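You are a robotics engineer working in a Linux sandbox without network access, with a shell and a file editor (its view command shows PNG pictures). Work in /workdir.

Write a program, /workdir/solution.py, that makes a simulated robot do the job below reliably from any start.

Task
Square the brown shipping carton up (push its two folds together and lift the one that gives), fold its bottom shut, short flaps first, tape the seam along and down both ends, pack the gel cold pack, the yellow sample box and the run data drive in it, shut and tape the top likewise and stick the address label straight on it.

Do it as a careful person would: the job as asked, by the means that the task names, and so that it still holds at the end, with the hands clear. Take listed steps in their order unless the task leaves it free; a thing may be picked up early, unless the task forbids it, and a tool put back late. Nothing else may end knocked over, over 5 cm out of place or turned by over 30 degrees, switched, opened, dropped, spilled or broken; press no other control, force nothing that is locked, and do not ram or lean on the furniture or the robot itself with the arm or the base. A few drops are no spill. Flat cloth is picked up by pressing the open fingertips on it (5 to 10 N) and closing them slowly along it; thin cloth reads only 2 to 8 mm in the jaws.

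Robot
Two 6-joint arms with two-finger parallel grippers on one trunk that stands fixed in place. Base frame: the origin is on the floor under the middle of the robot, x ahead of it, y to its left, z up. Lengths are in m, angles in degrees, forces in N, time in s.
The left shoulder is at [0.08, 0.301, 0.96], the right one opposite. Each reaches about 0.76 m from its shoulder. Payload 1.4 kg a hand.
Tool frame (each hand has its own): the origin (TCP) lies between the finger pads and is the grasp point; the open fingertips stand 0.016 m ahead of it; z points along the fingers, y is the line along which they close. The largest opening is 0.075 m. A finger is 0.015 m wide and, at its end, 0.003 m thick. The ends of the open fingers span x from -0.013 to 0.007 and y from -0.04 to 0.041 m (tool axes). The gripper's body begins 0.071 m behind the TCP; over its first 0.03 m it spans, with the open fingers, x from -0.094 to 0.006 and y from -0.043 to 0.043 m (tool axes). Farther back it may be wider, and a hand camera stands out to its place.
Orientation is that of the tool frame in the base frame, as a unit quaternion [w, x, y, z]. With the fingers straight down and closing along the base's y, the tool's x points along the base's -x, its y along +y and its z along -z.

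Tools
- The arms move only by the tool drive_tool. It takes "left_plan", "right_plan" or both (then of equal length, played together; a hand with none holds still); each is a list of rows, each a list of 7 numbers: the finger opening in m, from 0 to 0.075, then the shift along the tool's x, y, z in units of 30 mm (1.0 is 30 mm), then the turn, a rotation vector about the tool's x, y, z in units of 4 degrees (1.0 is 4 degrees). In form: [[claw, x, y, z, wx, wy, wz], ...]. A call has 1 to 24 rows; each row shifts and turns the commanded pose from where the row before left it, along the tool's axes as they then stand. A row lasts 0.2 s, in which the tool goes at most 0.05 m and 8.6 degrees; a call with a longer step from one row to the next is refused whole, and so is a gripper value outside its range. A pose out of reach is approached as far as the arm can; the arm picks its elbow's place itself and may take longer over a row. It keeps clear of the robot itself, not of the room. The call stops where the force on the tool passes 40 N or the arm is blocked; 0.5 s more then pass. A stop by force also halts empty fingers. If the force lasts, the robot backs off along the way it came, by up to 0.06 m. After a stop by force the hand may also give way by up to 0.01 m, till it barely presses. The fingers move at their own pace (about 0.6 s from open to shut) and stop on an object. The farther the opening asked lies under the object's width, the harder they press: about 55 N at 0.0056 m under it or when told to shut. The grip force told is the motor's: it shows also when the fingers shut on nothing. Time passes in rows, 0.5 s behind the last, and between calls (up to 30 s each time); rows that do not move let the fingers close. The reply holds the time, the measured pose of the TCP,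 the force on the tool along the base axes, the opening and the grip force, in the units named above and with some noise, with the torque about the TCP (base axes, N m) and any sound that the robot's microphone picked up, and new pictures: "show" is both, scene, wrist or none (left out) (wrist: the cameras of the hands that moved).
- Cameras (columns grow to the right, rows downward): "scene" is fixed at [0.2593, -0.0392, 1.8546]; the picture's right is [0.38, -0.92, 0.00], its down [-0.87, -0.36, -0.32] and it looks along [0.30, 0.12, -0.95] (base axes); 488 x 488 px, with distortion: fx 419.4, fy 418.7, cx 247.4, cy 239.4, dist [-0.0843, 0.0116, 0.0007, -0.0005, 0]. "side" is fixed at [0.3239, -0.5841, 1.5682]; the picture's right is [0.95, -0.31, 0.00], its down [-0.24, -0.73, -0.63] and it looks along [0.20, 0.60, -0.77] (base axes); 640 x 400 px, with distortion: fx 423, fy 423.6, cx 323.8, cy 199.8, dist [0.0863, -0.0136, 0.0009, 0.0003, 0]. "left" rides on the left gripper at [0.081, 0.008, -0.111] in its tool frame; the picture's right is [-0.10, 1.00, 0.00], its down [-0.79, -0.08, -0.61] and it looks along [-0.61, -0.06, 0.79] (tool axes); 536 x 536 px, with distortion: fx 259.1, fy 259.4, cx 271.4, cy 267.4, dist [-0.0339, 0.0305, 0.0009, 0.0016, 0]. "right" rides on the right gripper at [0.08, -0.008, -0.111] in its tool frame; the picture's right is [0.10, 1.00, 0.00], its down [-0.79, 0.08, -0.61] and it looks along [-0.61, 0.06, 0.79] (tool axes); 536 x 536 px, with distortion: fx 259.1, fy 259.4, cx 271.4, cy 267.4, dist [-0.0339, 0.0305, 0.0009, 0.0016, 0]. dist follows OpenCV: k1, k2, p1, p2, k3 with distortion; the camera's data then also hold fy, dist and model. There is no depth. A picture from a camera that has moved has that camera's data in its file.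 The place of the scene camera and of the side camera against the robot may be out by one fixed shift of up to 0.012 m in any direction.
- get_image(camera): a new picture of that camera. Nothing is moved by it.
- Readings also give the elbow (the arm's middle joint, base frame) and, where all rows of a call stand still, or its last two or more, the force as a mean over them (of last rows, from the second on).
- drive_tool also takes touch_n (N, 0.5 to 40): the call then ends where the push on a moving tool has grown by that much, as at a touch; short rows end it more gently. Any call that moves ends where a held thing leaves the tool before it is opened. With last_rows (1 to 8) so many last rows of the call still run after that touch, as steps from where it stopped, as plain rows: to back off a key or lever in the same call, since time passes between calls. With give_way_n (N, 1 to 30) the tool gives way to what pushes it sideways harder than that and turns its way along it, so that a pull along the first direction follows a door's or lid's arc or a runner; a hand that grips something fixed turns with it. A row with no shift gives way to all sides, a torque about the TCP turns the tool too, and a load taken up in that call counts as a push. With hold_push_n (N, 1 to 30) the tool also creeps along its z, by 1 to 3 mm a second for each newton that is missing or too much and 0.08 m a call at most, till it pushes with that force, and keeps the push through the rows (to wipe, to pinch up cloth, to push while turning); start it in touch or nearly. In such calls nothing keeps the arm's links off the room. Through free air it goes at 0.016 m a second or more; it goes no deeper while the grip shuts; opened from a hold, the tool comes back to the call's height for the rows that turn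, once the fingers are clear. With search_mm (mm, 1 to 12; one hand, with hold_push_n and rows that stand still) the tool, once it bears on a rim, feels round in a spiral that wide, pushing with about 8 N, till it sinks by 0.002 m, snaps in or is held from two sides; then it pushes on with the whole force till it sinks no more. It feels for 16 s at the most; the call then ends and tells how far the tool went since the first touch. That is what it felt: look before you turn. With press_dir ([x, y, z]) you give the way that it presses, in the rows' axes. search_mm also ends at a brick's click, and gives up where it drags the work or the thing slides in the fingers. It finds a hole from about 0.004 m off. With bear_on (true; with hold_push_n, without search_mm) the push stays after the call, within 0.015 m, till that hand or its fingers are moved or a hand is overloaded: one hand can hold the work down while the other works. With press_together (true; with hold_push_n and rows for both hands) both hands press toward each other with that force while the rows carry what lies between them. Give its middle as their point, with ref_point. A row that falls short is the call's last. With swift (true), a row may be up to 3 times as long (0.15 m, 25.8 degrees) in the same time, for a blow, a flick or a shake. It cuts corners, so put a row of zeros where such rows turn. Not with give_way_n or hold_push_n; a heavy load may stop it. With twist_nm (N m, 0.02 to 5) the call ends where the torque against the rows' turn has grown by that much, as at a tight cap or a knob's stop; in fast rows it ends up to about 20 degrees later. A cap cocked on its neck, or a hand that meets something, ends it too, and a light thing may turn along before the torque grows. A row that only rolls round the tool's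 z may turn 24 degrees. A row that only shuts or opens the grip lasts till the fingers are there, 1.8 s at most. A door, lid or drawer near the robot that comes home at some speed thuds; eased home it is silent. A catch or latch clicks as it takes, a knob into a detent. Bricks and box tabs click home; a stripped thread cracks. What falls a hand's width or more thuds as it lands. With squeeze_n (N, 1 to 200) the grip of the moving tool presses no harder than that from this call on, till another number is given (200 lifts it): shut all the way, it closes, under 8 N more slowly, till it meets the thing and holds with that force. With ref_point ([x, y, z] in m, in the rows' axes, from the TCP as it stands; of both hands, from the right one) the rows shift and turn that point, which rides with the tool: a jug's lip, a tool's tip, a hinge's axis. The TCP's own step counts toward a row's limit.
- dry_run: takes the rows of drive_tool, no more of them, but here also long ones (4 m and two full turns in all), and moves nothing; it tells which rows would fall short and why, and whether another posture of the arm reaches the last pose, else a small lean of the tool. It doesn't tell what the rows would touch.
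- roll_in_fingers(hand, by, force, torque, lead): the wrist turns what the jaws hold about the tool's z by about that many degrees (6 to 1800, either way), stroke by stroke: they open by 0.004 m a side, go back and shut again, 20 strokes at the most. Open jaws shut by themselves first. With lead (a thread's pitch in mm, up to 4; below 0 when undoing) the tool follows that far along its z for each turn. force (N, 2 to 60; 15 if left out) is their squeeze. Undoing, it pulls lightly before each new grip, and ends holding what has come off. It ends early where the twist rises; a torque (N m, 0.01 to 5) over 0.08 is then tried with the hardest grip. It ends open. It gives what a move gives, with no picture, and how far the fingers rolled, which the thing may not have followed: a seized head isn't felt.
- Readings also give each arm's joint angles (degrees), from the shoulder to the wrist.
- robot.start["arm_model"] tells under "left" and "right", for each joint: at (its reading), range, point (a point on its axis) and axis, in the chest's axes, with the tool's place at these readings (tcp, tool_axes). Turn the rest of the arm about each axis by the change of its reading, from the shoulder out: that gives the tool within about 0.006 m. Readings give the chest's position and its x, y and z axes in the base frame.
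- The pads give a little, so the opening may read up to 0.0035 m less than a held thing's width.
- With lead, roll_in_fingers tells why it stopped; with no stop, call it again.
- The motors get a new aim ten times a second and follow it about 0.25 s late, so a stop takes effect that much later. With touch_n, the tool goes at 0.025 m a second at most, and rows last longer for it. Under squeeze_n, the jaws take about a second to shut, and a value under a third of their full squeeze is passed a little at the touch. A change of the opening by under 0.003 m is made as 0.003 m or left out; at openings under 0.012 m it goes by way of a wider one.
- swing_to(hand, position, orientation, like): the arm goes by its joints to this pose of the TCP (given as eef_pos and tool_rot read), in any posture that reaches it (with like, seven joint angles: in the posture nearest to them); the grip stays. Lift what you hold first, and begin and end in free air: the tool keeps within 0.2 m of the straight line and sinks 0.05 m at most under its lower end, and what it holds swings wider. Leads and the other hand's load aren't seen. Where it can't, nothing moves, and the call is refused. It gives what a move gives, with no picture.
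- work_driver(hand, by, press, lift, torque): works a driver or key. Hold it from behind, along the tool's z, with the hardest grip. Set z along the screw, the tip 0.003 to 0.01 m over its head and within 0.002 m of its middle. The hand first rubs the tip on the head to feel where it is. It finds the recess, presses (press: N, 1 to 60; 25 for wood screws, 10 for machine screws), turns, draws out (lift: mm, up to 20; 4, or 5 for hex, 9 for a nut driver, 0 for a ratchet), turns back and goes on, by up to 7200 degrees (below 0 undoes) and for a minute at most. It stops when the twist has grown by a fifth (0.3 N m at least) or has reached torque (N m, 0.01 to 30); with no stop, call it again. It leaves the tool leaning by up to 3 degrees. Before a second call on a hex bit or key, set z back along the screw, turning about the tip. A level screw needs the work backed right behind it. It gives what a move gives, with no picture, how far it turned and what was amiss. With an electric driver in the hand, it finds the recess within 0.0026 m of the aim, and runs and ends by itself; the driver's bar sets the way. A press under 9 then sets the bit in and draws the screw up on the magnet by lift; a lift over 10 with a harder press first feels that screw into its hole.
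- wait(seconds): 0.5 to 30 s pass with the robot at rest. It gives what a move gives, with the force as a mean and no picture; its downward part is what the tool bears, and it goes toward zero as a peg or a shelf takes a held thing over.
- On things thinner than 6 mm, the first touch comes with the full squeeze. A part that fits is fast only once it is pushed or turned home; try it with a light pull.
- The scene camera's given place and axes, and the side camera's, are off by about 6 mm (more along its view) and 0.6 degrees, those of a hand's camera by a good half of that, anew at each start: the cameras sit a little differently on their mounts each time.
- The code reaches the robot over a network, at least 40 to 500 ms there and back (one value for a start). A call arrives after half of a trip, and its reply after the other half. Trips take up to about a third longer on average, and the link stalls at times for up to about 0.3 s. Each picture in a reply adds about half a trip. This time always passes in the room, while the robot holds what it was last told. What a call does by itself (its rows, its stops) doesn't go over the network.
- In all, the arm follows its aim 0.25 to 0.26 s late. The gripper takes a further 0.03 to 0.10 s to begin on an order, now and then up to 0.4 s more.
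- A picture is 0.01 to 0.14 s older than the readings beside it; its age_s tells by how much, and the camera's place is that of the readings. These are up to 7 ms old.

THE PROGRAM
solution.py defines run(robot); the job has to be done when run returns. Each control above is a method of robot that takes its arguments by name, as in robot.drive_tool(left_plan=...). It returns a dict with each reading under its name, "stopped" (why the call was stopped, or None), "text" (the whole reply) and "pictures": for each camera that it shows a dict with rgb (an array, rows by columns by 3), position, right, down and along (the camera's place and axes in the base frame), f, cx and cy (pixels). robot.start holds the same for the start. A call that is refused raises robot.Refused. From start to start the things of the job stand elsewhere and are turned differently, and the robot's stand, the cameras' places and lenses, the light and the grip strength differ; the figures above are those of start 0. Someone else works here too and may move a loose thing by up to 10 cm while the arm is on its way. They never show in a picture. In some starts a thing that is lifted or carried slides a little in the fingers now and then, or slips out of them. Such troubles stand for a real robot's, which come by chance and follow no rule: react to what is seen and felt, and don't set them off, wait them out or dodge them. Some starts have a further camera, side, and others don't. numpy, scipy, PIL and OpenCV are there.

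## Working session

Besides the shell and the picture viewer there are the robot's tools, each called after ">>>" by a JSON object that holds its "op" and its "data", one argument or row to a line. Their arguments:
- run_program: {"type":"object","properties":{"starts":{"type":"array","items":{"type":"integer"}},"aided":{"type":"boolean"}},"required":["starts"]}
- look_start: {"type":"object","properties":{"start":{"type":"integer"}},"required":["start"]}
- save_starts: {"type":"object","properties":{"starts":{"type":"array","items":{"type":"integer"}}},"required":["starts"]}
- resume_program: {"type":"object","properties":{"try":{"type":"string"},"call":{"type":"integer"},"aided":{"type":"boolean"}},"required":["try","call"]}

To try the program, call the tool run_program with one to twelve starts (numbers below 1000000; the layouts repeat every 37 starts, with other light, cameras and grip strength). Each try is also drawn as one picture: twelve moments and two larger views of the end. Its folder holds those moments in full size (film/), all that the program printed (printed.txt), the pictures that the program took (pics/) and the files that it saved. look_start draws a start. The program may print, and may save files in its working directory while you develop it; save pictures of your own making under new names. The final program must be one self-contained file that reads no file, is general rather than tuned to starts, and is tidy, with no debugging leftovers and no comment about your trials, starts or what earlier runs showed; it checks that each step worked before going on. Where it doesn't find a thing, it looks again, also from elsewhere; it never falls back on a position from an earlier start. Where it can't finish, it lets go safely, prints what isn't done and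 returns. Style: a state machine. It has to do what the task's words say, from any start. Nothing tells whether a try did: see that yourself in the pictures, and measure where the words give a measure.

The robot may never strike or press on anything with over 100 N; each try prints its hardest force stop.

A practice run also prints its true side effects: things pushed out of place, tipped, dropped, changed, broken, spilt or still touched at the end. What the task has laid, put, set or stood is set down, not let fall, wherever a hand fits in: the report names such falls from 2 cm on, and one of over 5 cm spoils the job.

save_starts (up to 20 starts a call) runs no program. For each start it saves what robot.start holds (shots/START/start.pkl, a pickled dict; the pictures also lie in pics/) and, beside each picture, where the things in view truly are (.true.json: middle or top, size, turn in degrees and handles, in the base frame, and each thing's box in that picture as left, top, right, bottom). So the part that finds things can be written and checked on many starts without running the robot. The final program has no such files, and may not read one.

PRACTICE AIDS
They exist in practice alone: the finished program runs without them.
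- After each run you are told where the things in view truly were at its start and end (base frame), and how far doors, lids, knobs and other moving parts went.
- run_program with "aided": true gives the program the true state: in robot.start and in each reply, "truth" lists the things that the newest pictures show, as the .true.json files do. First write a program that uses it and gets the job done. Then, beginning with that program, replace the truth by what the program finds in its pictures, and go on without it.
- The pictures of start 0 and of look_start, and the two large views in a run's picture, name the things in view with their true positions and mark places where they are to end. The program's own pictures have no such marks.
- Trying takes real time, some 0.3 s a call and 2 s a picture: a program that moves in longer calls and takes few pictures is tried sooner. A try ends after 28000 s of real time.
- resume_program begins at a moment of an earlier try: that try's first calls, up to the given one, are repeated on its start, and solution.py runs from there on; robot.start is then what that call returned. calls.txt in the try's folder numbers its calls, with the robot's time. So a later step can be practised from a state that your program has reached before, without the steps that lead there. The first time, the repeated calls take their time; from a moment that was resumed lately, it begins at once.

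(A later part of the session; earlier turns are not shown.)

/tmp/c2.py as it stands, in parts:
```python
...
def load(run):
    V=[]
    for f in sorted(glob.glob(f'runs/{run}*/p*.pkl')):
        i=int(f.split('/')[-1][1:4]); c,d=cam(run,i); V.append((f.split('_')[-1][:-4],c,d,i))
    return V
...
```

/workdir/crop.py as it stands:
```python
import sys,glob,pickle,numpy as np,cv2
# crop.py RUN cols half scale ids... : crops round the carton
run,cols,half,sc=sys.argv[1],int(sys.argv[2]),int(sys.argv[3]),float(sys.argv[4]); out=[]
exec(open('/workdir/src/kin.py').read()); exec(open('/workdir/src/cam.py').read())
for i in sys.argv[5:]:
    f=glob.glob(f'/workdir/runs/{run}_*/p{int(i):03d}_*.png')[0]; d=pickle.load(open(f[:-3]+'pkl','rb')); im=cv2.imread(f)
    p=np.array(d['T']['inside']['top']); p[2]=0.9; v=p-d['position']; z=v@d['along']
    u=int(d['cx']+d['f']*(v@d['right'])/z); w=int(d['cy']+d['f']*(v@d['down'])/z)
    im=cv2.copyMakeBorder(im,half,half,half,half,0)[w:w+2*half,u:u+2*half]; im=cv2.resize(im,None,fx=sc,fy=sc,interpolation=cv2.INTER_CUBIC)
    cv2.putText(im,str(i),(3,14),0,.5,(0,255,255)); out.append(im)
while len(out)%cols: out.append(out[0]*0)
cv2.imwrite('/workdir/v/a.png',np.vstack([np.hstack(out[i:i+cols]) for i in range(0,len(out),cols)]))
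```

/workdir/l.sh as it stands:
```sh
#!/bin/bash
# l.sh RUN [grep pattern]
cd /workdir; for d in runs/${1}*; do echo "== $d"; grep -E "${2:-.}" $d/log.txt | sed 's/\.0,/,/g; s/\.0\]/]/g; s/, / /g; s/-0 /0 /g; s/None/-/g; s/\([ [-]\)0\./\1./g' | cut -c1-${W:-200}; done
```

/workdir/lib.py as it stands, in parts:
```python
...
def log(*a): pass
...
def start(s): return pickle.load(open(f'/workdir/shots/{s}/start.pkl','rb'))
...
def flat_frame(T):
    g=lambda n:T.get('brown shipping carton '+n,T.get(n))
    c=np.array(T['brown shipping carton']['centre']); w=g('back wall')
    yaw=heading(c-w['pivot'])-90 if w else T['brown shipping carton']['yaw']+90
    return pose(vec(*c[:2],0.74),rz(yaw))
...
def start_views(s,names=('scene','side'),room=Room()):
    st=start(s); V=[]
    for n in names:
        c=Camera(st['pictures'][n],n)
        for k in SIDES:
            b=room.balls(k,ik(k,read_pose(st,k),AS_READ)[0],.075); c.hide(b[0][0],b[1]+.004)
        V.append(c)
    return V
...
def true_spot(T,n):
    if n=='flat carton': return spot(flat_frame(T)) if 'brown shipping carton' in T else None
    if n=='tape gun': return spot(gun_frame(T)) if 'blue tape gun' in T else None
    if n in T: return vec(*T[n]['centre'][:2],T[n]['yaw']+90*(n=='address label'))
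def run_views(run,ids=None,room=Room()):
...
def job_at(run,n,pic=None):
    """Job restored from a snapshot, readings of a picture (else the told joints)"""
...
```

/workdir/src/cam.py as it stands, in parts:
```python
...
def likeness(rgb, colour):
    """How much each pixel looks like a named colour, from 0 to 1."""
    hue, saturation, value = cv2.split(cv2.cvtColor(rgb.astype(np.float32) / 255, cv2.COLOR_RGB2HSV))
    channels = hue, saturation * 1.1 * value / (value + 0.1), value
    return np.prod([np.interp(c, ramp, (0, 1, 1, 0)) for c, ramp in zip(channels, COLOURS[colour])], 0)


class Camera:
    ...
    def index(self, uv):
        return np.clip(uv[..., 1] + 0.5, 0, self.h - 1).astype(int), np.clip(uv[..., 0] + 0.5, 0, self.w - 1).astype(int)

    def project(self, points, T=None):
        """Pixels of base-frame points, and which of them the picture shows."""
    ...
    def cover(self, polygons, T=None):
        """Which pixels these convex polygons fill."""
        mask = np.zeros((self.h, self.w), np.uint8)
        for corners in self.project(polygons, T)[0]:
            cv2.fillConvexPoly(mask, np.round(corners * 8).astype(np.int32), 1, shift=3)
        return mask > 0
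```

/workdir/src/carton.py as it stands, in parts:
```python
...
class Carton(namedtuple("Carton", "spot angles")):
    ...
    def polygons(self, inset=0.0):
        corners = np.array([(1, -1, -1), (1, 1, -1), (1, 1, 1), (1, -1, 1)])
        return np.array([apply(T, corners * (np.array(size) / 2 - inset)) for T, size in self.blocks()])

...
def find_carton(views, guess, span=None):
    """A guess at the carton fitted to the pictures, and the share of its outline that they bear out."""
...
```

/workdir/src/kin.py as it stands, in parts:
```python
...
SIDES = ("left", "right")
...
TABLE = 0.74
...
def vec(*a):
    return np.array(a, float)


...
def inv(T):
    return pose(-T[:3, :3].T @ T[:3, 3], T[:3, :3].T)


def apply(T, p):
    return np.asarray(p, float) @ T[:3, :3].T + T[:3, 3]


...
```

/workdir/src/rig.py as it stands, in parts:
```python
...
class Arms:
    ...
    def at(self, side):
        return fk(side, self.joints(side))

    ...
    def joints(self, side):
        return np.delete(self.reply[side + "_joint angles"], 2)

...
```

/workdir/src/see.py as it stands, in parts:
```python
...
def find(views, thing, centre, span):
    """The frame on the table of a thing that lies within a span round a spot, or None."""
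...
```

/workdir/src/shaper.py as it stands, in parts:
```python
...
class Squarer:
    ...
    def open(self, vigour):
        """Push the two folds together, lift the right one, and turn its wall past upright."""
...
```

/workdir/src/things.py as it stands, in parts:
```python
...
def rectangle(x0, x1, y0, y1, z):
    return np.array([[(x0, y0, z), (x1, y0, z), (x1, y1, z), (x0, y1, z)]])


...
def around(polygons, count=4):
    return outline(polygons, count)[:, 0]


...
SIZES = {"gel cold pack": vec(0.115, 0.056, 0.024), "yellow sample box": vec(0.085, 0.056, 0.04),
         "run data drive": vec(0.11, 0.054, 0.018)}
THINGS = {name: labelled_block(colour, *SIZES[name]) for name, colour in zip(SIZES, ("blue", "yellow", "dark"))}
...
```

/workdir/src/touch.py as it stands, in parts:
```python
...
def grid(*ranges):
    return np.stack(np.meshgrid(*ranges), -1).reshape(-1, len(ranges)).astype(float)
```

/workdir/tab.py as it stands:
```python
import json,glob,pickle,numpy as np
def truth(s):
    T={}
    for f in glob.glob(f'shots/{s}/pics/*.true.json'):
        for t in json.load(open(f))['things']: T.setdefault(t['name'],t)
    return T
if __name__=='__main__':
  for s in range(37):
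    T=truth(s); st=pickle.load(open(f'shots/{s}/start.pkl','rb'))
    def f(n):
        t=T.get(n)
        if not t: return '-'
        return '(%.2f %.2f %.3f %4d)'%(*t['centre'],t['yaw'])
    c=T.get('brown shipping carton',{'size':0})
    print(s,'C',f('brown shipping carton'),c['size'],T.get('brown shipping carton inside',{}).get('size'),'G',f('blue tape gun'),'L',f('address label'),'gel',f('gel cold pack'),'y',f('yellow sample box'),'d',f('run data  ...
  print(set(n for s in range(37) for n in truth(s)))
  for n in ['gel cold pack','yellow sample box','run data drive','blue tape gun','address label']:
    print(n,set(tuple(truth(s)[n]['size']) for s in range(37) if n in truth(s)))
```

View /workdir/v/a.png

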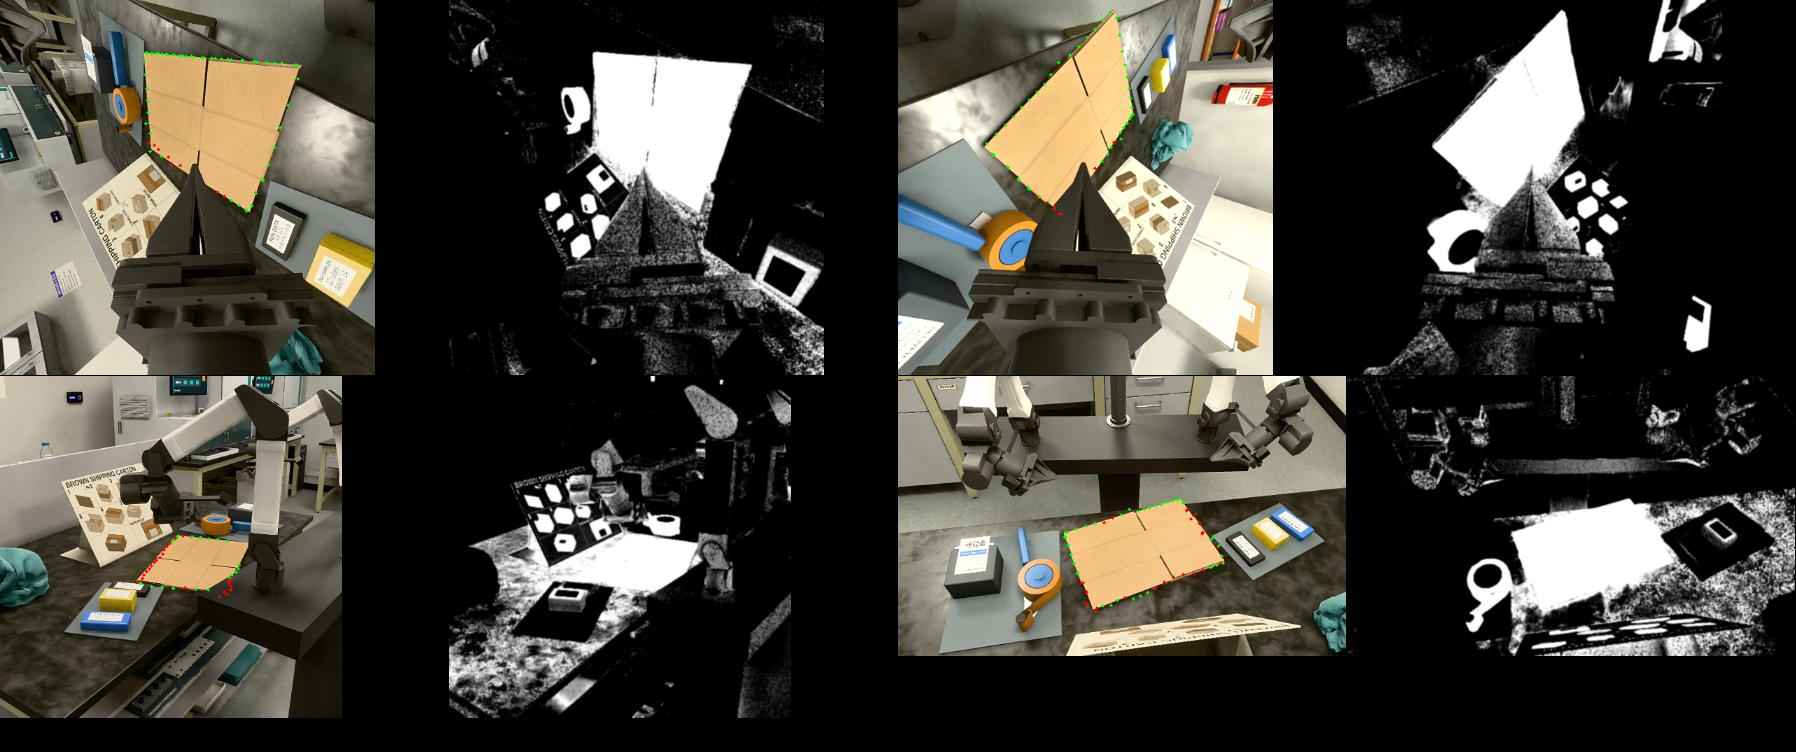

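```bash
cd /workdir && sed -n '/^class Camera/,$p' src/cam.py; cat src/things.py
```

```text
class Camera:
    """A picture with its lens and its place in the base frame."""

    def __init__(self, pic, name=None, joints=None):
        self.name, self.joints, self.rgb = name, joints, np.asarray(pic["rgb"])
        self.h, self.w = self.rgb.shape[:2]
        u, _, vt = np.linalg.svd(np.column_stack([pic["right"], pic["down"], pic["along"]]).astype(float))
        self.T = self.given = pose(np.asarray(pic["position"], float), u @ vt)
        self.K = np.array([[pic["f"], 0, pic["cx"]], [0, pic.get("fy", pic["f"]), pic["cy"]], [0, 0, 1.0]])
        self.dist = np.asarray(pic.get("dist", np.zeros(5)), float)
        self.clear = np.ones((self.h, self.w), bool)
        self.maps = {}

    def place(self, mount, faults=None):
        """Where the camera truly is, by its seat on its mount and, on a hand, by the faults of the arm."""
        T = self.given @ nudge(mount)
        return fk(self.name, self.joints, faults) @ inv(fk(self.name, self.joints, AS_READ)) @ T if self.name in SIDES else T

    def hide(self, centres, radii):
        """Mark the pixels in which these balls stand."""
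        rays = self.rays(np.stack(np.meshgrid(np.arange(1.5, self.w, 4), np.arange(1.5, self.h, 4)), -1))
        to = centres - self.T[:3, 3]
        square = (to * to).sum(1) - radii ** 2
        covered = (rays @ to[square > 0].T > np.sqrt(square[square > 0])).any(-1)
        self.clear &= cv2.resize(covered.astype(np.uint8), (self.w, self.h)) == 0

    def like(self, colour):
        if colour not in self.maps:
            self.maps[colour] = cv2.GaussianBlur(likeness(self.rgb, colour), (0, 0), 0.8)
        return self.maps[colour]

    def index(self, uv):
        return np.clip(uv[..., 1] + 0.5, 0, self.h - 1).astype(int), np.clip(uv[..., 0] + 0.5, 0, self.w - 1).astype(int)

    def project(self, points, T=None):
        """Pixels of base-frame points, and which of them the picture shows."""
        p = apply(inv(self.T if T is None else T), points)
        z = np.maximum(p[..., 2], 1e-4)
        x, y = np.clip(p[..., 0] / z, -3, 3), np.clip(p[..., 1] / z, -3, 3)
        k1, k2, p1, p2, k3 = self.dist
        r2 = x * x + y * y
        gain = 1 + r2 * (k1 + r2 * (k2 + r2 * k3))
        u = self.K[0, 0] * (x * gain + 2 * p1 * x * y + p2 * (r2 + 2 * x * x)) + self.K[0, 2]
        v = self.K[1, 1] * (y * gain + p1 * (r2 + 2 * y * y) + 2 * p2 * x * y) + self.K[1, 2]
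        widest = 1.5 * (self.w ** 2 + self.h ** 2) / (2 * self.K[0, 0]) ** 2
        inside = (p[..., 2] > 0.01) & (r2 < widest) & (u >= 0) & (v >= 0) & (u <= self.w - 1) & (v <= self.h - 1)
        uv = np.clip(np.stack([u, v], -1), -3000, 3000)
        return uv, inside & self.clear[self.index(uv)]

    def rays(self, pixels):
        pixels = np.asarray(pixels, float)
        n = cv2.undistortPoints(pixels.reshape(-1, 1, 2), self.K, self.dist).reshape(pixels.shape)
        d = np.insert(n, 2, 1, axis=-1) @ self.T[:3, :3].T
        return d / np.linalg.norm(d, axis=-1, keepdims=True)

    def cover(self, polygons, T=None):
        """Which pixels these convex polygons fill."""
        mask = np.zeros((self.h, self.w), np.uint8)
        for corners in self.project(polygons, T)[0]:
            cv2.fillConvexPoly(mask, np.round(corners * 8).astype(np.int32), 1, shift=3)
        return mask > 0


# What a thing looks like in its frame on the table: points with their colours, polygons whose silhouette is the
# border of a colour, how finely (m, degrees) it has to be searched for, and the least score that counts as found.
Thing = namedtuple("Thing", "marks parts grain least")


def rectangle(x0, x1, y0, y1, z):
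    return np.array([[(x0, y0, z), (x1, y0, z), (x1, y1, z), (x0, y1, z)]])


def plate(length, width, z):
    return rectangle(-length / 2, length / 2, -width / 2, width / 2, z)


def disc(x, y, z, radius):
    return np.array([[(x + radius * cos(a), y + radius * sin(a), z) for a in range(0, 360, 18)]])


def prism(top, foot):
    """The upright faces under a polygon."""
    a, b = top[0], np.roll(top[0], -1, 0)
    return np.stack([a, b, b * (1, 1, 0) + foot * UP, a * (1, 1, 0) + foot * UP], 1)


def solid(top, foot):
    return np.concatenate([top, prism(top, foot)])


def around(polygons, count=4):
    return outline(polygons, count)[:, 0]


def flat_carton():
    """The frame is that of the front wall, which lies underneath; the left wall and the back wall lie on top."""
    panels = np.concatenate([rectangle(-0.051, 0.051, -0.291, -0.05, 0), rectangle(-0.051, 0.051, -0.05, 0.121, 0),
                             rectangle(-0.1372, 0.1372, -0.2876, -0.0527, 0), rectangle(-0.1335, 0.1335, -0.0472, 0.1173, 0)])
    panels[..., 2] = 0.0137 - 0.035 * np.maximum(panels[..., 1] + 0.05, 0)
    marks = [("lit card", around(rectangle(-0.12, 0.12, -0.275, 0.105, 0.012), 8)),
             ("lit card", around(rectangle(-0.06, 0.06, -0.2, 0.03, 0.012))),
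             ("plain", around(rectangle(-0.16, 0.16, -0.31, 0.14, 0.005), 8))]
    return Thing(marks, [("lit card", panels)], (0.03, 12), 0.6)


def labelled_block(colour, length, width, height):
    top = BOARD + height
    marks = [(colour, around(plate(length - 0.014, width - 0.01, top))), ("white", around(plate(0.62 * length, 0.028, top), 3)),
             ("grey", around(plate(length + 0.04, width + 0.025, BOARD), 3))]
    parts = [("white", plate(0.71 * length, 0.0375, top + 0.001)), (colour, solid(plate(length - 0.004, width - 0.002, top), BOARD))]
    return Thing(marks, parts, (0.012, 20), 0.5)


def tape_gun():
    """The frame lies under the middle of the handle, with x toward the nose."""
    hub, handle = disc(0.13, 0.027, 0.0595, 0.0375), rectangle(-0.059, 0.069, -0.01, 0.01, 0.0505)
    marks = [("blue", around(disc(0.13, 0.027, 0.059, 0.027))), ("orange", around(disc(0.13, 0.027, 0.058, 0.046))),
             ("blue", around(rectangle(-0.05, 0.06, -0.004, 0.004, 0.05)))]
    return Thing(marks, [("blue", hub), ("blue", solid(handle, 0.019))], (0.015, 12), 0.5)


def label_on_feeder():
    marks = [("white", around(rectangle(0.012, 0.05, -0.032, 0.032, LABEL_HEIGHT))),
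             ("white", around(plate(0.107, 0.069, LABEL_HEIGHT))),
             ("blue", around(rectangle(-0.009, 0.001, -0.028, 0.028, LABEL_HEIGHT))),
             ("dark", around(rectangle(-0.015, 0.07, -0.048, 0.048, LABEL_HEIGHT))[:12])]
    return Thing(marks, [("white", plate(0.114, 0.076, LABEL_HEIGHT))], (0.01, 15), 0.45)


def leaflet():
    """The frame lies at the middle of the foot of the printed face, which leans back along x."""
    def face(inset):
        height = np.array([inset, 0.265 - inset, 0.265 - inset, inset])
        return np.column_stack([height * LEAN, vec(-1, -1, 1, 1) * (0.21 - inset), height])[None]

    marks = [("paper", around(face(0.008), 6)), ("dark", around(rectangle(-0.02, -0.008, -0.23, 0.23, 0), 6))]
    return Thing(marks, [("paper", face(0))], (0.015, 6), 0.5)


BOARD, LABEL_HEIGHT, LEAN = 0.005, 0.081, 0.54
SIZES = {"gel cold pack": vec(0.115, 0.056, 0.024), "yellow sample box": vec(0.085, 0.056, 0.04),
         "run data drive": vec(0.11, 0.054, 0.018)}
THINGS = {name: labelled_block(colour, *SIZES[name]) for name, colour in zip(SIZES, ("blue", "yellow", "dark"))}
THINGS.update({"flat carton": flat_carton(), "tape gun": tape_gun(), "address label": label_on_feeder(), "leaflet": leaflet()})

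# Blocks (middle, size) that fill each thing, in its frame.
BULK = {name: [((0, 0, BOARD + size[2] / 2), size)] for name, size in SIZES.items()}
BULK["tool board"] = [((0.055, 0.075, 0), (0.34, 0.29, 2 * BOARD))]
BULK["goods board"] = [((0, 0, 0), (0.18, 0.28, 2 * BOARD))]
BULK["tape gun"] = [((0.005, 0, 0.034), (0.13, 0.024, 0.035)), ((0.13, 0.027, 0.034), (0.1, 0.1, 0.058)),
                    ((0.21, -0.02, 0.034), (0.08, 0.05, 0.058))]
BULK["address label"] = [((0.026, 0, 0.042), (0.12, 0.12, 0.078)), ((0, 0, LABEL_HEIGHT), (0.114, 0.076, 0.002))]
BULK["leaflet"] = [((0.1 + 0.012 * i, 0, 0.022 + 0.044 * i), (0.19 - 0.024 * i, 0.42, 0.044)) for i in range(6)]
```

```bash
cd /workdir && ls shots | wc -l; cat > /tmp/a.py <<'EOF'
from lib import *
def hsv(c): return cv2.cvtColor(np.float32(c).reshape(1,1,3)/255,cv2.COLOR_RGB2HSV)[0,0]
G=grid(np.arange(.3,.7,.012),np.arange(-.6,.7,.012),[TABLE])
def tint(v):
    uv,seen=v.project(G); px=cv2.blur(v.rgb,(5,5))[v.index(uv[seen])].astype(float)
    px=px[px.sum(1)<np.percentile(px.sum(1),35)]
    return np.median(px/px.mean(1,keepdims=True),0),np.median(px,0)
R=[]
for s in sorted(map(int,os.listdir('shots'))):
    st=start(s); T=truth(s) if 0 else None
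    for v in start_views(s,[n for n in ('scene','side') if n in st['pictures']]):
        t=json.load(open(glob.glob(f'shots/{s}/pics/*{v.name}.true.json')[0])); t=t['things'] if isinstance(t,dict) and 'things' in t else t
        T={x['name']:x for x in t}
        if 'brown shipping carton' not in T: continue
        F=flat_frame(T); uv,seen=v.project(apply(F,around(rectangle(-.08,.08,-.22,.06,.012),8)))
        if seen.sum()<8: continue
        c=np.median(v.rgb[v.index(uv[seen])],0); g,m=tint(v)
        R.append([s,*hsv(m),*hsv(c),*hsv(c/g)])
R=np.array(R); print(len(R)); print(np.percentile(R[:,1:],[0,2,10,50,90,98,100],axis=0)); print(R[np.argsort(-R[:,2])[:8]]); print(R[np.argsort(R[:,5])[:5]])
EOF
./p /tmp/a.py
```

```text
37
70
[[  0.      0.012   0.137  30.      0.278   0.725  13.595   0.164   0.66 ]
 [ 21.093   0.042   0.15   30.187   0.296   0.769  16.305   0.171   0.72 ]
 [ 38.504   0.062   0.172  30.857   0.354   0.825  24.122   0.233   0.762]
 [ 60.      0.144   0.253  33.737   0.41    0.904  30.119   0.329   0.869]
 [150.      0.29    0.322  36.935   0.468   0.981  32.547   0.379   0.945]
 [175.44    0.34    0.384  38.899   0.483   0.999  33.239   0.427   0.977]
 [185.      0.417   0.392  42.      0.491   1.     36.004   0.44    0.995]]
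[[34.    39.     0.417  0.188 30.661  0.486  0.916 21.785  0.17   0.756]
 [29.    38.571  0.341  0.161 33.204  0.458  0.882 26.291  0.196  0.755]
 [ 1.    49.091  0.338  0.255 33.665  0.45   0.963 15.787  0.164  0.826]
 [32.    47.143  0.333  0.165 33.462  0.491  0.831 20.274  0.231  0.716]
 [ 1.    52.     0.306  0.192 32.523  0.469  0.894 13.595  0.174  0.761]
 [14.    54.286  0.304  0.271 32.941  0.468  0.855 30.559  0.37   0.797]
 [32.    55.     0.3    0.157 34.286  0.467  0.882 17.15   0.228  0.779]
 [16.    44.651  0.289  0.292 33.391  0.47   0.959 31.723  0.304  0.859]]
[[ 28.    185.      0.226   0.208  42.      0.278   0.847  24.567   0.44    0.995]
 [ 35.     97.5     0.052   0.302  38.182   0.292   0.886  31.631   0.289   0.896]
 [ 27.    168.      0.062   0.314  34.714   0.303   0.906  31.215   0.383   0.965]
 [ 27.    179.999   0.046   0.255  30.      0.316   0.929  29.706   0.328   0.938]
 [  7.    162.857   0.111   0.247  36.316   0.328   0.91   27.238   0.359   0.95 ]]
```

```bash
cd /workdir && cat >> lib.py <<'EOF'
import re
def sees(run):
    """(last picture id, carton, share, truth text) of the last fit for each look"""
    o={}
    for l in open(glob.glob(f'/workdir/runs/{run}*/log.txt')[0]):
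        m=re.match(r'SEE p(\d+) (\w+) (\[.*?\]) (\[.*?\]) ([\d.]+) \|(.*)',l)
        if m: o[int(m[1])]=(int(m[1]),globals()[m[2]](np.array(eval(m[3])),eval(m[4])),float(m[5]),m[6])
    return list(o.values())
EOF
cat > /tmp/a.py <<'EOF'
from lib import *
for run in ('058_start1','058_start2','058_start4','058_start7','058_start9','057_start3'):
    A={}
    for i,c,sh,t in sees(run):
        if sh<.52 or max(c.angles)<14 and isinstance(c,Tube): continue
        for v in run_views(run,range(i-3,i+1)):
            m=v.cover(c.polygons()).astype(np.uint8); ins=(cv2.erode(m,np.ones((7,7)))>0)&v.clear; out=(cv2.dilate(m,np.ones((31,31)))>cv2.dilate(m,np.ones((9,9))))&v.clear
            h=cv2.cvtColor(v.rgb.astype(np.float32)/255,cv2.COLOR_RGB2HSV); k=v.name[0]=='s'
            A.setdefault(k,([],[])); A[k][0].append(h[ins]); A[k][1].append(h[out])
    for k,(a,b) in A.items():
        a,b=np.concatenate(a),np.concatenate(b); f=lambda x:(np.percentile(x,[10,50,90],axis=0).T*vec(1,100,100)[:,None]).round().astype(int).tolist() if len(x) else None
        print(run[4:],'fixed' if k else 'hand','lit',f(a[a[:,2]>.6])[:2],'dark',round((a[:,2]<.4).mean(),2),f(a[a[:,2]<.4]),'out',f(b[b[:,2]<.4]))
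EOF
./p /tmp/a.py | sed 's/, / /g'
```

```text
start1 hand lit [[34 35 36] [46 48 49]] dark 0.04 [[34 39 42] [35 75 100] [15 27 37]] out [[42 47 146] [16 30 53] [15 24 35]]
start1 fixed lit [[33 34 35] [43 46 48]] dark 0.04 [[28 36 38] [75 87 100] [20 30 37]] out [[38 43 49] [21 35 62] [14 24 35]]
start2 hand lit [[32 33 36] [34 37 39]] dark 0.02 [[28 34 36] [48 57 77] [21 36 39]] out [[20 37 205] [3 12 50] [11 24 35]]
start2 fixed lit [[32 32 33] [37 38 40]] dark 0.08 [[10 34 38] [10 77 100] [7 18 35]] out [[24 42 189] [2 9 55] [14 26 36]]
start4 hand lit [[33 34 36] [40 42 43]] dark 0.05 [[34 37 43] [16 60 84] [15 26 37]] out [[37 51 84] [6 15 40] [11 21 35]]
start4 fixed lit [[32 33 35] [35 37 41]] dark 0.05 [[26 34 37] [58 89 100] [15 20 34]] out [[26 45 90] [4 16 64] [9 21 36]]
start7 hand lit [[32 35 36] [31 36 42]] dark 0.21 [[35 38 40] [55 64 88] [21 33 38]] out [[36 75 180] [3 9 74] [7 19 33]]
start7 fixed lit [[33 35 39] [26 36 39]] dark 0.27 [[36 39 45] [18 61 92] [15 31 39]] out [[48 100 195] [3 9 33] [12 23 35]]
start9 hand lit [[32 32 33] [41 42 46]] dark 0.18 [[26 36 38] [54 74 100] [2 23 35]] out [[27 40 72] [4 16 50] [9 18 34]]
start9 fixed lit [[35 36 37] [38 40 43]] dark 0.04 [[34 37 41] [30 80 100] [11 17 33]] out [[43 80 202] [3 9 40] [13 22 33]]
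start3 hand lit [[32 35 36] [41 45 48]] dark 0.15 [[33 37 39] [54 68 92] [11 35 39]] out [[36 52 120] [4 15 86] [9 17 32]]
start3 fixed lit [[33 34 35] [38 40 43]] dark 0.14 [[25 35 38] [55 66 100] [10 28 39]] out [[40 60 156] [2 9 28] [13 22 35]]
```

```bash
cd /workdir && cat ed.py; cat > see_test.py <<'EOF'
from lib import *
import sys
for run in sys.argv[1:]:
    o=[]
    for i,c,sh,t in sees(run)[:7]:
        V=run_views(run,range(i-3,i+1)); d,s=find_carton(V,c); o.append((i,type(c).__name__[0],sh,round(float(s),2),np.round(d.angles).astype(int).tolist()))
    print(run,str(o).replace(', ',' '))
EOF
cat > find_test.py <<'EOF'
from lib import *
A={'flat carton':(vec(0.45,0.1,0),vec(0.25,0.3,70)),**{n:(vec(0.45,0.5,0),vec(0.3,0.3,90)) for n in SIZES},**{n:(vec(0.42,-0.36,0),vec(0.27,0.3,50)) for n in('tape gun','address label')}}
for n,(c,sp) in A.items():
    R=[]
    for s in range(37):
        st=start(s); T={}
        for f in glob.glob(f'shots/{s}/pics/*.true.json'):
            t=json.load(open(f)); t=t['things'] if isinstance(t,dict) and 'things' in t else t; T.update({x['name']:x for x in t})
        t=true_spot(T,n)
        if t is None: continue
        F=find(start_views(s,[k for k in('scene','side') if k in st['pictures']]),THINGS[n],c,sp); x,score,_,share=find.last
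        R.append((np.linalg.norm((x-t)[:2])<.025,F is not None,score,share))
    R=np.array(R); g=R[:,0]>0; print(n,len(R),'right',g.sum(),'accepted',int(R[g,1].sum()),'false',int(R[~g,1].sum()),np.percentile(R[g,2:],[5,50],axis=0).T.ravel())
EOF
./p find_test.py > /tmp/before.txt &
sleep 3; sed -i 's/saturation \* 1.1 \* value \/ (value + 0.1)/saturation * 1.5 * value \/ (value + 0.47)/' src/cam.py; ./p find_test.py; wait; cat /tmp/before.txt; ./p see_test.py 058_start1 058_start2 058_start7 058_start9 057_start3
```

```text
def sub(f,a,b):
    f='/workdir/src/'+f+'.py'; s=open(f).read(); assert s.count(a)==1,(f,a,s.count(a)); open(f,'w').write(s.replace(a,b))
flat carton 35 right 35 accepted 35 false 0 [0.775 0.856 0.53  0.823]
gel cold pack 37 right 35 accepted 33 false 1 [0.518 0.686 0.508 0.679]
yellow sample box 37 right 34 accepted 34 false 3 [0.541 0.641 0.495 0.716]
run data drive 37 right 28 accepted 28 false 3 [0.614 0.72  0.383 0.539]
tape gun 32 right 28 accepted 21 false 3 [0.413 0.593 0.439 0.658]
address label 37 right 29 accepted 29 false 4 [0.494 0.601 0.642 0.781]
flat carton 35 right 35 accepted 35 false 0 [0.703 0.84  0.522 0.829]
gel cold pack 37 right 35 accepted 33 false 1 [0.519 0.691 0.511 0.676]
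yellow sample box 37 right 33 accepted 33 false 3 [0.542 0.64  0.499 0.726]
run data drive 37 right 27 accepted 27 false 5 [0.631 0.722 0.396 0.537]
tape gun 32 right 29 accepted 22 false 3 [0.428 0.589 0.424 0.651]
address label 37 right 29 accepted 28 false 4 [0.498 0.598 0.642 0.781]
058_start1 [(30 'T' 0.55 0.82 [4]) (38 'T' 0.56 0.79 [15]) (46 'T' 0.55 0.81 [4]) (54 'T' 0.53 0.84 [4]) (62 'T' 0.56 0.8 [17]) (70 'T' 0.56 0.8 [4]) (78 'T' 0.51 0.84 [4])]
058_start2 [(30 'T' 0.86 0.85 [3]) (38 'T' 0.83 0.82 [28]) (46 'T' 0.84 0.85 [21])]
058_start7 [(30 'T' 0.82 0.81 [4]) (38 'T' 0.91 0.91 [52]) (46 'T' 0.9 0.89 [90]) (54 'I' 0.81 0.81 [0 1 3 2]) (63 'I' 0.81 0.82 [1 79 5 82])]
058_start9 [(30 'T' 0.86 0.87 [3]) (38 'T' 0.53 0.5 [28])]
057_start3 [(68 'I' 0.82 0.81 [1 80 1 85]) (78 'I' 0.86 0.86 [2 80 -2 81]) (87 'I' 0.92 0.92 [5 78 2 82]) (97 'I' 0.86 0.86 [5 76 3 83]) (106 'I' 0.81 0.82 [5 81 0 90]) (116 'I' 0.79 0.79 [3 78 4 94]) (125 'I' 0.83 0.86 [48 80 48 95])]
```

```bash
cd /workdir && cat src/room.py src/taper.py; grep -n "^def \|^[A-Z_, ]* =" src/kin.py | cut -c1-150
```

```text
def hand_balls(opening):
    """Balls (x, y, z, radius in the tool frame) that fill the gripper; the first four are the fingers' ends."""
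    y = opening / 2
    pairs = [(-0.003, y + 0.002, 0.008, 0.008), (-0.010, y + 0.002, -0.015, 0.014), (-0.008, y, -0.048, 0.016),
             (-0.05, y, -0.054, 0.021), (-0.018, 0.019, -0.090, 0.027), (-0.070, 0.019, -0.090, 0.027)]
    balls = [(x, s * side, z, r) for x, side, z, r in pairs for s in (1, -1)]
    return np.array(balls + [(-0.044, 0, -0.125, 0.036), (0.081, 0, -0.111, 0.022), (0.03, 0, -0.122, 0.014)])


def apart(some, others):
    """Least gap between two sets of balls, for each row of their centres."""
    a, a_radii, b, b_radii = map(np.float32, (*some, *others))
    squares = (a * a).sum(2)[:, :, None] + (b * b).sum(2)[:, None] - 2 * a @ b.transpose(0, 2, 1)
    return (np.sqrt(np.abs(squares)) - (a_radii[:, None] + b_radii)).min((1, 2))


def shy(balls):
    """The robot keeps its arms some way from each other, but for the fingers' ends."""
    centres, radii = balls
    return centres, radii + np.r_[[0] * 4, [0.009] * 11, [0] * (len(radii) - 25), [0.015] * 10]


class Room:
    """What stands around the arms, as named blocks, and how far the arms keep from it."""

    def __init__(self):
        self.blocks = {}
        self.put("stand", pose((0.03, 0, 0.82)), (0.28, 0.88, 0.085))
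        self.put("pole", pose((-0.07, 0, 1.4)), (0.07, 0.07, 1.0))
        self.load = {side: np.zeros((0, 4)) for side in SIDES}

    def put(self, name, T, size):
        self.blocks[name] = (np.float32(inv(T)[:3]), np.float32(size)[:, None] / 2)

    def drop(self, *prefixes):
        self.blocks = {name: b for name, b in self.blocks.items() if not name.startswith(prefixes)}

    def swap(self, prefix, blocks):
        self.drop(prefix)
        for i, (T, size) in enumerate(blocks):
            self.put("%s %d" % (prefix, i), T, size)

    def balls(self, side, Q, opening):
        shoulder, elbow, pitch, wrist, T = arm_points(side, Q)
        hand = np.vstack([hand_balls(opening), self.load[side]])
        links = [wrist, pitch] + [elbow + (pitch - elbow) * t for t in (0, 0.25, 0.5, 0.75)]
        links += [shoulder + (elbow - shoulder) * t for t in (0.72, 0.48, 0.24, 0)]
        centres = hand[:, :3] @ T[:, :3, :3].transpose(0, 2, 1) + T[:, None, :3, 3]
        radii = np.r_[hand[:, 3], 0.043, 0.043, 0.05, 0.042, 0.036, 0.036, 0.04, 0.04, 0.04, 0.052]
        return np.concatenate([centres, np.stack(links, 1)], 1), radii

    def posed(self, side, T, opening=0.0):
        return self.balls(side, ik(side, T)[0], opening)

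    def distance(self, points, skip=()):
        """Signed distance of points from the nearest block."""
        columns = np.ascontiguousarray(points.reshape(-1, 3).T, np.float32)
        least = np.ones(columns.shape[1], np.float32)
        for name, (back, half) in self.blocks.items():
            if not name.startswith(skip):
                d = np.abs(back[:, :3] @ columns + back[:, 3:]) - half
                least = np.minimum(least, np.sqrt((np.maximum(d, 0) ** 2).sum(0)) + np.minimum(d.max(0), 0))
        return least.reshape(points.shape[:-1])

    def clearance(self, side, Q, opening, other=None, skip=(), touch=()):
        """Least gap for each row of joint angles; only the fingers' ends may meet the blocks in touch."""
        centres, radii = self.balls(side, Q, opening)
        gap = self.distance(centres, skip) - radii
        if touch:
            gap[:, :4] = self.distance(centres[:, :4], skip + touch) - radii[:4]
        gap = np.minimum(gap[:, :-1].min(1), apart((centres[:, :-10], radii[:-10]), (centres[:, -3:], radii[-3:] + 0.02)))
        return gap if other is None else np.minimum(gap, apart(shy((centres, radii)), shy(other)))

    def route(self, side, start, goal, opening, other):
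        """Joint angles to pass through from start to goal, clear of the room and of the other arm."""
        ends = np.maximum(self.clearance(side, np.array([start, goal]), opening, other), -0.02) - 0.004

        def cost(nodes):
            Q = np.vstack([np.linspace(a, b, int(np.abs(b - a).max() / 2.5) + 2) for a, b in zip(nodes, nodes[1:])])
            gone = np.r_[0, np.cumsum(np.linalg.norm(np.diff(arm_points(side, Q)[4][:, :3, 3], axis=0), axis=1))]
            outreach = arm_points(side, Q * vec(0, 1, 1, 1, 1, 1), AS_READ)[3][:, 0] - 0.06
            wanted = np.minimum(0.035, np.minimum(ends[0] + 0.2 * gone, ends[1] + 0.2 * (gone[-1] - gone)))
            short = max(0.0, (wanted - self.clearance(side, Q, opening, other)).max(),
                        min(0.06, outreach[0]) - outreach.min() - 0.005)
            turn = sum(np.abs(b - a).max() for a, b in zip(nodes, nodes[1:]))
            return gone[-1] + turn / 300 + (1 + 100 * short if short else 0), short

        def raised(q, by):
            return np.clip(q - by * vec(0, 1, 0.35, -0.6, 0, 0), Q_LOW + 3, Q_HIGH - 3)

        best = [start, goal]
        least, short = cost(best)
        if not short:
            return best
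        random = np.random.default_rng(0)
        for n in range(260):
            if n < 16:
                middle = [raised(start, (0, 12, 25, 45)[n % 4]), raised(goal, (0, 12, 25, 45)[n // 4])]
            else:
                around = best[1:-1] if n % 2 and len(best) > 2 else [raised(start, 25), raised(goal, 25)]
                spread = random.choice([6, 15, 30])
                middle = [np.clip(q + random.normal(0, spread, 6), Q_LOW + 3, Q_HIGH - 3) for q in around]
            value, lack = cost([start, *middle, goal])
            if value < least:
                best, least, short = [start, *middle, goal], value, lack
            if not short and n >= 15:
                break
        return best if short < 0.015 else None


# In the frame of the gun's handle: balls that fill the gun, its roller, and two ways to hold it. The hand reaches
# the gun where it lies only the natural way, and can point it down only when holding it the other way round.
GUN_BALLS = np.array([(-0.045, 0, 0, 0.022), (0, 0, 0, 0.02), (0.05, 0, 0, 0.025), (0.19, -0.008, 0, 0.032),
                      (0.228, -0.028, 0.011, 0.019), (0.228, -0.028, -0.011, 0.019)]
                     + [(0.13 + 0.025 * cos(a), 0.027 + 0.025 * sin(a), 0, 0.033) for a in range(0, 360, 72)])
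ROLLER, ROLLER_RADIUS = vec(0.236, -0.033, 0), 0.012
NATURAL = pose((0.012, 0, -0.008), axes((0, 0, -1), (-1, 0, 0)))
REVERSED = pose((0.03, 0, -0.008), axes((0, 0, -1), (1, 0, 0)))


class Gun:
    """Takes the tape gun up and lays it down with the right hand."""

    LEANS = (0, 7, -7, 14, -14, 20, -20)

    def __init__(self, bench):
        self.bench, self.arms, self.room = bench, bench.arms, bench.room
        self.home = self.park = self.grasp = None

    @staticmethod
    def hold(F, grasp, lean):
        return F @ pose((0, 0, 0.034 + abs(sin(lean)) * (0.08 if lean < 0 else 0.03)), rx(lean)) @ grasp

    def ratings(self, F, grasp):
        """For each lean of the hand, how well it gets at the gun in each of these frames."""
        stacks = [[pose(z * UP) @ self.hold(F, grasp, lean) for z in (0, 0.07)] for lean in self.LEANS]
        return np.array([rate(self.room, "right", stack, 0.05, touch=(), skip=("table", "tape gun", "tool board")) - abs(lean) / 60
                         for stack, lean in zip(stacks, self.LEANS)])

    def find_park(self):
        """A place on the tool board, far from the work, where the gun can be held both ways."""
        board = self.bench.places["tool board"]
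        spots = grid(np.arange(0, 0.21, 0.012), np.arange(-0.07, 0.22, 0.012), np.r_[-110:-35:6, 50:125:6])
        shape = np.array([(x + r * cos(a), y + r * sin(a), 0) for x, y, _, r in GUN_BALLS for a in range(0, 360, 60)])
        left = (shape @ spins(2, spots[:, 2]).transpose(0, 2, 1))[..., 1].max(1) + spots[:, 1]
        spots = np.array([spot(board @ F) for F in frames(spots)])
        value = np.min([self.ratings(frames(spots), grasp).max(0) for grasp in (NATURAL, REVERSED)], 0)
        value = np.minimum(value, self.bench.floor_room(spots, shape, 0, ("tape gun", "tool board")) / 0.015)
        best = np.argmax(value - 4 * np.maximum(left - 0.2, 0))
        log('park', spots[best], value[best], left[best]) #D
        self.home, self.park = self.bench.places["tape gun"], on_table(spots[best])

    def take(self, grasp):
        arms, F = self.arms, self.bench.sight("tape gun", "right")
        ratings = self.ratings(F[None], grasp)
        needs(ratings.max(), "take the tape gun")
        T = F @ pose((0, 0, 0.034), rx(self.LEANS[ratings.argmax()])) @ grasp
        arms.claw["right"] = 0.05
        self.bench.approach({"right": moved(T, 0.07 * UP)}, "tape gun")
        arms.settle({"right": moved(T, 0.045 * UP)})
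        arms.settle({"right": T})
        arms.grip("right", 0.0, squeeze_n=200)
        log('gun width', arms.width('right')) #D
        if not self.in_hand():
            arms.grip("right", 0.05)
            arms.move({"right": moved(T, 0.07 * UP)})
            raise Again("the tape gun wasn't gripped")
        back, self.grasp = inv(grasp), grasp
        self.room.drop("tape gun")
        arms.carry("right", np.column_stack([apply(back, GUN_BALLS[:, :3]), GUN_BALLS[:, 3]]), 4.3,
                   apply(back, (0.11, 0.005, 0)), apply(back, ROLLER))
        arms.move({"right": moved(T, 0.08 * UP)}, 0.012)

    def in_hand(self):
        return 0.016 < self.arms.width("right") < 0.03

    def lay(self, F):
        arms = self.arms
        T = self.hold(F, self.grasp, self.LEANS[self.ratings(F[None], self.grasp).argmax()])
        arms.go({"right": moved(T, 0.08 * UP)}, 0.7)
        arms.settle({"right": moved(T, 0.025 * UP)}, 0.005)
        arms.move({"right": moved(T, -0.004 * UP)}, 0.006)
        self.let_go()
        self.bench.note("tape gun", F)

    def let_go(self):
        arms, self.grasp = self.arms, None
        arms.carry("right")
        arms.trim["right"] = np.zeros(6)
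        arms.relax("right")
        arms.grip("right", 0.05)
        arms.move({"right": moved(arms.at("right"), 0.07 * UP)})


class Taper:
    """Lays one strip from the right end wall over the seam and down the left one, the left hand holding the carton."""

    WALL, DOWN, PRESS = END + ROLLER_RADIUS, -0.058, 5.0
    FIRST = [(tilt, 0) for tilt in (-30, -18, -7)]
    LAST = [(60, 0), (54, 0), (54, 6), (54, 12)]
    RISE = [(-WALL - 0.015, DOWN), (-WALL, 0.014), (-0.05, 0.012)]
    FALL = [(0.12, 0.012), (WALL + 0.005, 0.014), (WALL, DOWN)]

    def __init__(self, bench, gun):
        self.bench, self.arms, self.room, self.gun = bench, bench.arms, bench.room, gun

    @staticmethod
    def gun_at(B, y, z, tilt, skew):
        """The tool pose that has the roller so far along the seam and so high over the top."""
        return B @ pose((0, y, TOP + z), ry(skew) @ rx(-tilt) @ axes((-1, 0, 0), (0, 0, -1))) @ pose(-ROLLER) @ REVERSED

    def armed(self):
        """The room as it is with the gun in the hand."""
        room = Room()
        room.blocks = self.room.blocks
        room.drop("tape gun", "carton")
        room.load["right"] = np.column_stack([apply(inv(REVERSED), GUN_BALLS[:, :3]), GUN_BALLS[:, 3]])
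        return room

    def reach(self, B, path, leans):
        """For each way to lean the gun, how well it follows a path in each of these frames of the carton."""
        return np.array([rate(self.armed(), "right", [self.gun_at(B, *point, *lean) for point in path], 0.022, skip=("table",)) - 0.05 * i
                         for i, lean in enumerate(leans)])

    def limits(self, spots):
        B = frames(spots) @ pose(self.bench.carton.HEIGHT * UP)
        return np.minimum(self.reach(B, self.RISE, self.FIRST).max(0), self.reach(B, self.FALL, self.LAST).max(0))

    def plan(self, box):
        """Rating, the gun's leans at both ends, the left hand's pose on both flaps, and its touch beside the seam."""
        room, B, box = self.armed(), box.frame, box._replace(angles=(90,) * 4)
        values, leans, guns = [], [], []
        for path, options in ((self.RISE, self.FIRST), (self.FALL, self.LAST)):
            ratings = self.reach(B[None], path, options)
            values.append(ratings.max())
            leans.append(np.array(options[ratings.argmax()], float))
            guns.append([room.posed("right", self.gun_at(B, *point, *leans[-1]), 0.022) for point in path])
        options = grid((0.08, 0.05, 0.02), range(-15, 61, 15), (-20, 0, 20), (0, 180))
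        clamps = np.array([B @ tip_at((0, y, TOP + 0.003), aim(yaw - 90, pitch, roll)) for y, pitch, yaw, roll in options])
        ratings = rate(room, "left", [pose(0.09 * UP) @ clamps, clamps, clamps], 0.07, [box.blocks()] * 3, guns[0])
        clamp = np.argmax(ratings + options[:, 0] - np.abs(options[:, 1] - 15) / 400 - np.abs(options[:, 2]) / 200)
        touches = [box.touch(vec(0.066, y, TOP), UP) for y in (-0.02, -0.08)]
        stays = [(*candidates(room, "left", [touch] * 3, clamps[clamp][:3, :3], cornered, guns[1]), touch) for touch in touches]
        R, value, _, touch = max(stays, key=lambda stay: stay[1][0])
        return min(*values, ratings[clamp], value[0]), leans, clamps[clamp], (touch, R[0])

    def tape(self):
        """Gives on which of the three faces the tape was heard to run."""
        arms, box, B = self.arms, self.bench.carton, self.bench.carton.frame
        value, (first, last), clamp, (stay, R) = self.plan(box)
        needs(value, "tape the carton")
        along = B[:3, 1]
        arms.claw["left"] = 0.07
        self.bench.approach({"left": moved(clamp, 0.09 * UP), "right": self.gun_at(B, -self.WALL - 0.025, self.DOWN, *first)})
        self.shut(clamp)
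        self.bench.note_carton(box._replace(angles=(90,) * 4))
        ran = [self.roll([(-self.WALL, z, *first) for z in (self.DOWN, -0.035, -0.012)], along)]
        self.skip([(-self.WALL - 0.004, 0.0, *first), (-self.WALL - 0.002, 0.017, *first), (-0.118, 0.017, *first)])
        ran.append(self.roll([(y, 0.012, *first) for y in (-0.118, -0.09, -0.06)], -UP))
        arms.move({"left": [clamp, moved(clamp, 0.04 * UP)]})
        arms.claw["left"] = 0.0
        arms.go({"left": stay.off(0.025).pose(R)}, 0.7)
        arms.move({"left": [stay.pose(R), stay.pressed(R, 10)]}, 0.01)
        ran[-1] &= self.roll([(-0.06 + 0.178 * t, 0.012, *(first + (last * (1, 0.5) - first) * t)) for t in np.linspace(0, 1, 7)], -UP)
        self.skip([(0.125, 0.017, *last), (self.WALL + 0.005, 0.012, *last), (self.WALL + 0.005, -0.012, *last)])
        ran.append(self.roll([(self.WALL, z, *last) for z in (-0.012, -0.035, self.DOWN)], -along))
        self.skip([(self.WALL + 0.02, -0.04, *last), (self.WALL + 0.025, 0.06, *last)])
        arms.move({"left": [stay.pose(R), stay.off(0.04).pose(R)]}, 0.012)
        log('ran', ran) #D
        return ran

    def shut(self, clamp):
        """Press both long flaps down with the open fingers of the left hand."""
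        for height in (0.07, 0.05, 0.035, 0.02, 0.005, -0.006, -0.006, -0.006):
            self.arms.follow({"left": moved(clamp, height * UP)}, 22)
            self.bench.peek(height, height < 0) #D
        if self.arms.left_over({"left": clamp})["left"][2] < -0.015:
            self.arms.move({"left": moved(clamp, 0.09 * UP)})
            raise Again("the long flaps wouldn't shut")

    def roll(self, path, way):
        """Press the roller on a face and run it along a path."""
        arms, B = self.arms, self.bench.carton.frame
        arms.heard.clear()
        for point in [path[0], *path, path[-1]]:
            if abs(arms.push({"right": self.gun_at(B, *point)}, {"right": way}, self.PRESS, self.PRESS)["right"]) > 0.025:
                arms.move({"right": moved(self.gun_at(B, *point), -0.03 * way), "left": moved(arms.at("left"), 0.07 * UP)})
                raise Again("the tape gun missed the carton")
            self.bench.peek('roll %.3f %.3f %d: %d' % (*point[:3], len(arms.heard))) #D
        arms.push({"right": self.gun_at(B, *path[-1])}, {"right": way}, 0, 0)
        return any("rip" in sound for sound in arms.heard)

    def skip(self, path):
        """Take the roller along a path without pressing."""
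        stages = [self.gun_at(self.bench.carton.frame, *point) for point in path]
        self.arms.move({"right": stages}, 0.01)
        self.arms.settle({"right": stages[-1]}, 0.004, 1)
        self.bench.peek('skip %.3f %.3f' % path[-1][:2]) #D
8:SIDES = ("left", "right")
9:SIGN = {"left": 1.0, "right": -1.0}
10:UP = np.array([0.0, 0.0, 1.0])
11:Q_LOW = np.array([-148.0, -88.0, 2.0, -88.0, 2.0, -118.0])
12:Q_HIGH = np.array([173.0, 118.0, 175.0, 88.0, 178.0, 118.0])
13:STIFFNESS = np.array([80.0, 80.0, 80.0, 10.0, 10.0, 10.0])
14:STICTION = np.array([0.22, 0.6, 0.5, 0.55, 0.3, 0.3])
15:TIP = np.array([0.0, 0.0, 0.016])
16:WRIST_TO_TCP = np.array([0.044, 0.0, 0.1663])
17:TABLE = 0.74
20:FAULTS = {side: np.zeros(12) for side in SIDES}
21:AS_READ = np.zeros(12)
24:def vec(*a):
28:def unit(v):
33:def rot(axis, deg):
37:def rx(deg):
42:def ry(deg):
47:def rz(deg):
52:def rotvec(R):
56:def from_rotvec(v):
60:def angle_of(R):
64:def wrap(deg, period=360.0):
68:def pose(p, R=None):
69:    T = np.eye(4)
76:def inv(T):
80:def apply(T, p):
84:def axes(z, x):
91:def moved(T, shift):
95:def nudge(x):
99:def tip_at(p, R):
104:def aim(yaw, pitch, roll=0.0):
109:def heading(v):
113:def sin(deg):
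117:def cos(deg):
121:def blend(A, B, t):
122:    R = A[:3, :3] @ from_rotvec(rotvec(A[:3, :3].T @ B[:3, :3]) * t)
126:def spins(axis, deg):
130:    R = np.zeros((len(c), 3, 3))
135:def footing(side, faults):
140:def arm_points(side, Q, faults=None):
143:    Q = np.atleast_2d(Q) + zero
144:    Y = base[:3, :3] @ spins(2, -s * Q[:, 0])
148:    C = Y @ spins(1, Q[:, 1] + Q[:, 2] + Q[:, 3])
150:    T = np.tile(np.eye(4), (len(Q), 1, 1))
156:def fk(side, q, faults=None):
160:def ik_rows(side, T, faults=None):
163:    T = inv(base) @ T
166:    M = spins(2, -yaw) @ T[:, :3, :3]
177:    Q = np.column_stack([-s * yaw, a, b, c - a - b, 90 - s * beta, -s * gamma]) - zero
182:def ik(side, T, faults=None):
187:def jacobian(side, q):
189:    T = arm_points(side, np.vstack([q, q + 0.01 * np.eye(6)]))[4]
190:    D = T[1:, :3, :3] @ T[0, :3, :3].T
```

```bash
cd /workdir && W=190 ./l.sh 058_start7 | grep -v "^find\|^rating" | sed -n '33,50p'; python3 crop.py 058_start7 1 130 3 59
```

```text
   124 l [2 77 28] [1 0 -6] r [-2 -79 20] [1 -2 -4]
   136 l [6 79 21] [0 2 -4] r [3 -85 12] [0 -3 -2]
   147 l [7 80 23] [1 5 -6] r [1 -90 7] [0 -3 -2]
   158 l [9 86 22] [0 8 -5] r [3 -94 5] [0 -4 -2]
   folded l [9 86 22] [0 8 -6] r [3 -94 4] [0 -5 -2] p59 in [.428 .008 .923 -10] tilt 90 wall 87 b [126 156 0 0] t [0 0 - 4]
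reached 140.925
SEE p63 Inverted [.425 -.002 -9.86] [1 80 5 82] .81 | in [.425 .005 .921 -9] tilt 90 wall 88 b [75 95 0 0]
STATE long_flaps #158 sim 300 real 534 cpu 11
END long_flaps #158 real 534Traceback (most recent call last):
  File "/workdir/crop.py", line 6, in <module>
    f=glob.glob(f'/workdir/runs/{run}_*/p{int(i):03d}_*.png')[0]; d=pickle.load(open(f[:-3]+'pkl','rb')); im=cv2.imread(f)
      ~~~~~~~~~~~~~~~~~~~~~~~~~~~~~~~~~~~~~~~~~~~~~~~~~~~~~~~^^^
IndexError: list index out of range
```

View /workdir/v/a.png

```text
The path /workdir/v/a.png does not exist. Please provide a valid path.
```

```bash
cd /workdir && sed -i 's/{run}_\*/{run}*/' crop.py; python3 crop.py 058_start7 1 130 3 59; ./p <<'EOF'
from lib import *
j=job_at('058_start7',123,59); B=j.bench.carton.frame
for k in SIDES: print(k,(inv(B)@j.arms.at(k))[:3].round(3),j.arms.joints(k))
EOF
python3 crop.py 058_start7 1 130 3 59
```

```text
left [[-0.207 -0.929  0.306  0.004]
 [-0.968  0.15  -0.2    0.09 ]
 [ 0.14  -0.338 -0.931  0.037]] [19.8 23.2 97.3 42.9 82.4 89.4]
right [[-0.704 -0.69   0.166  0.001]
 [-0.66   0.723  0.204 -0.098]
 [-0.261  0.034 -0.965  0.02 ]] [29.5 26.5 90.1 48.1 85.7 -6.3]
```

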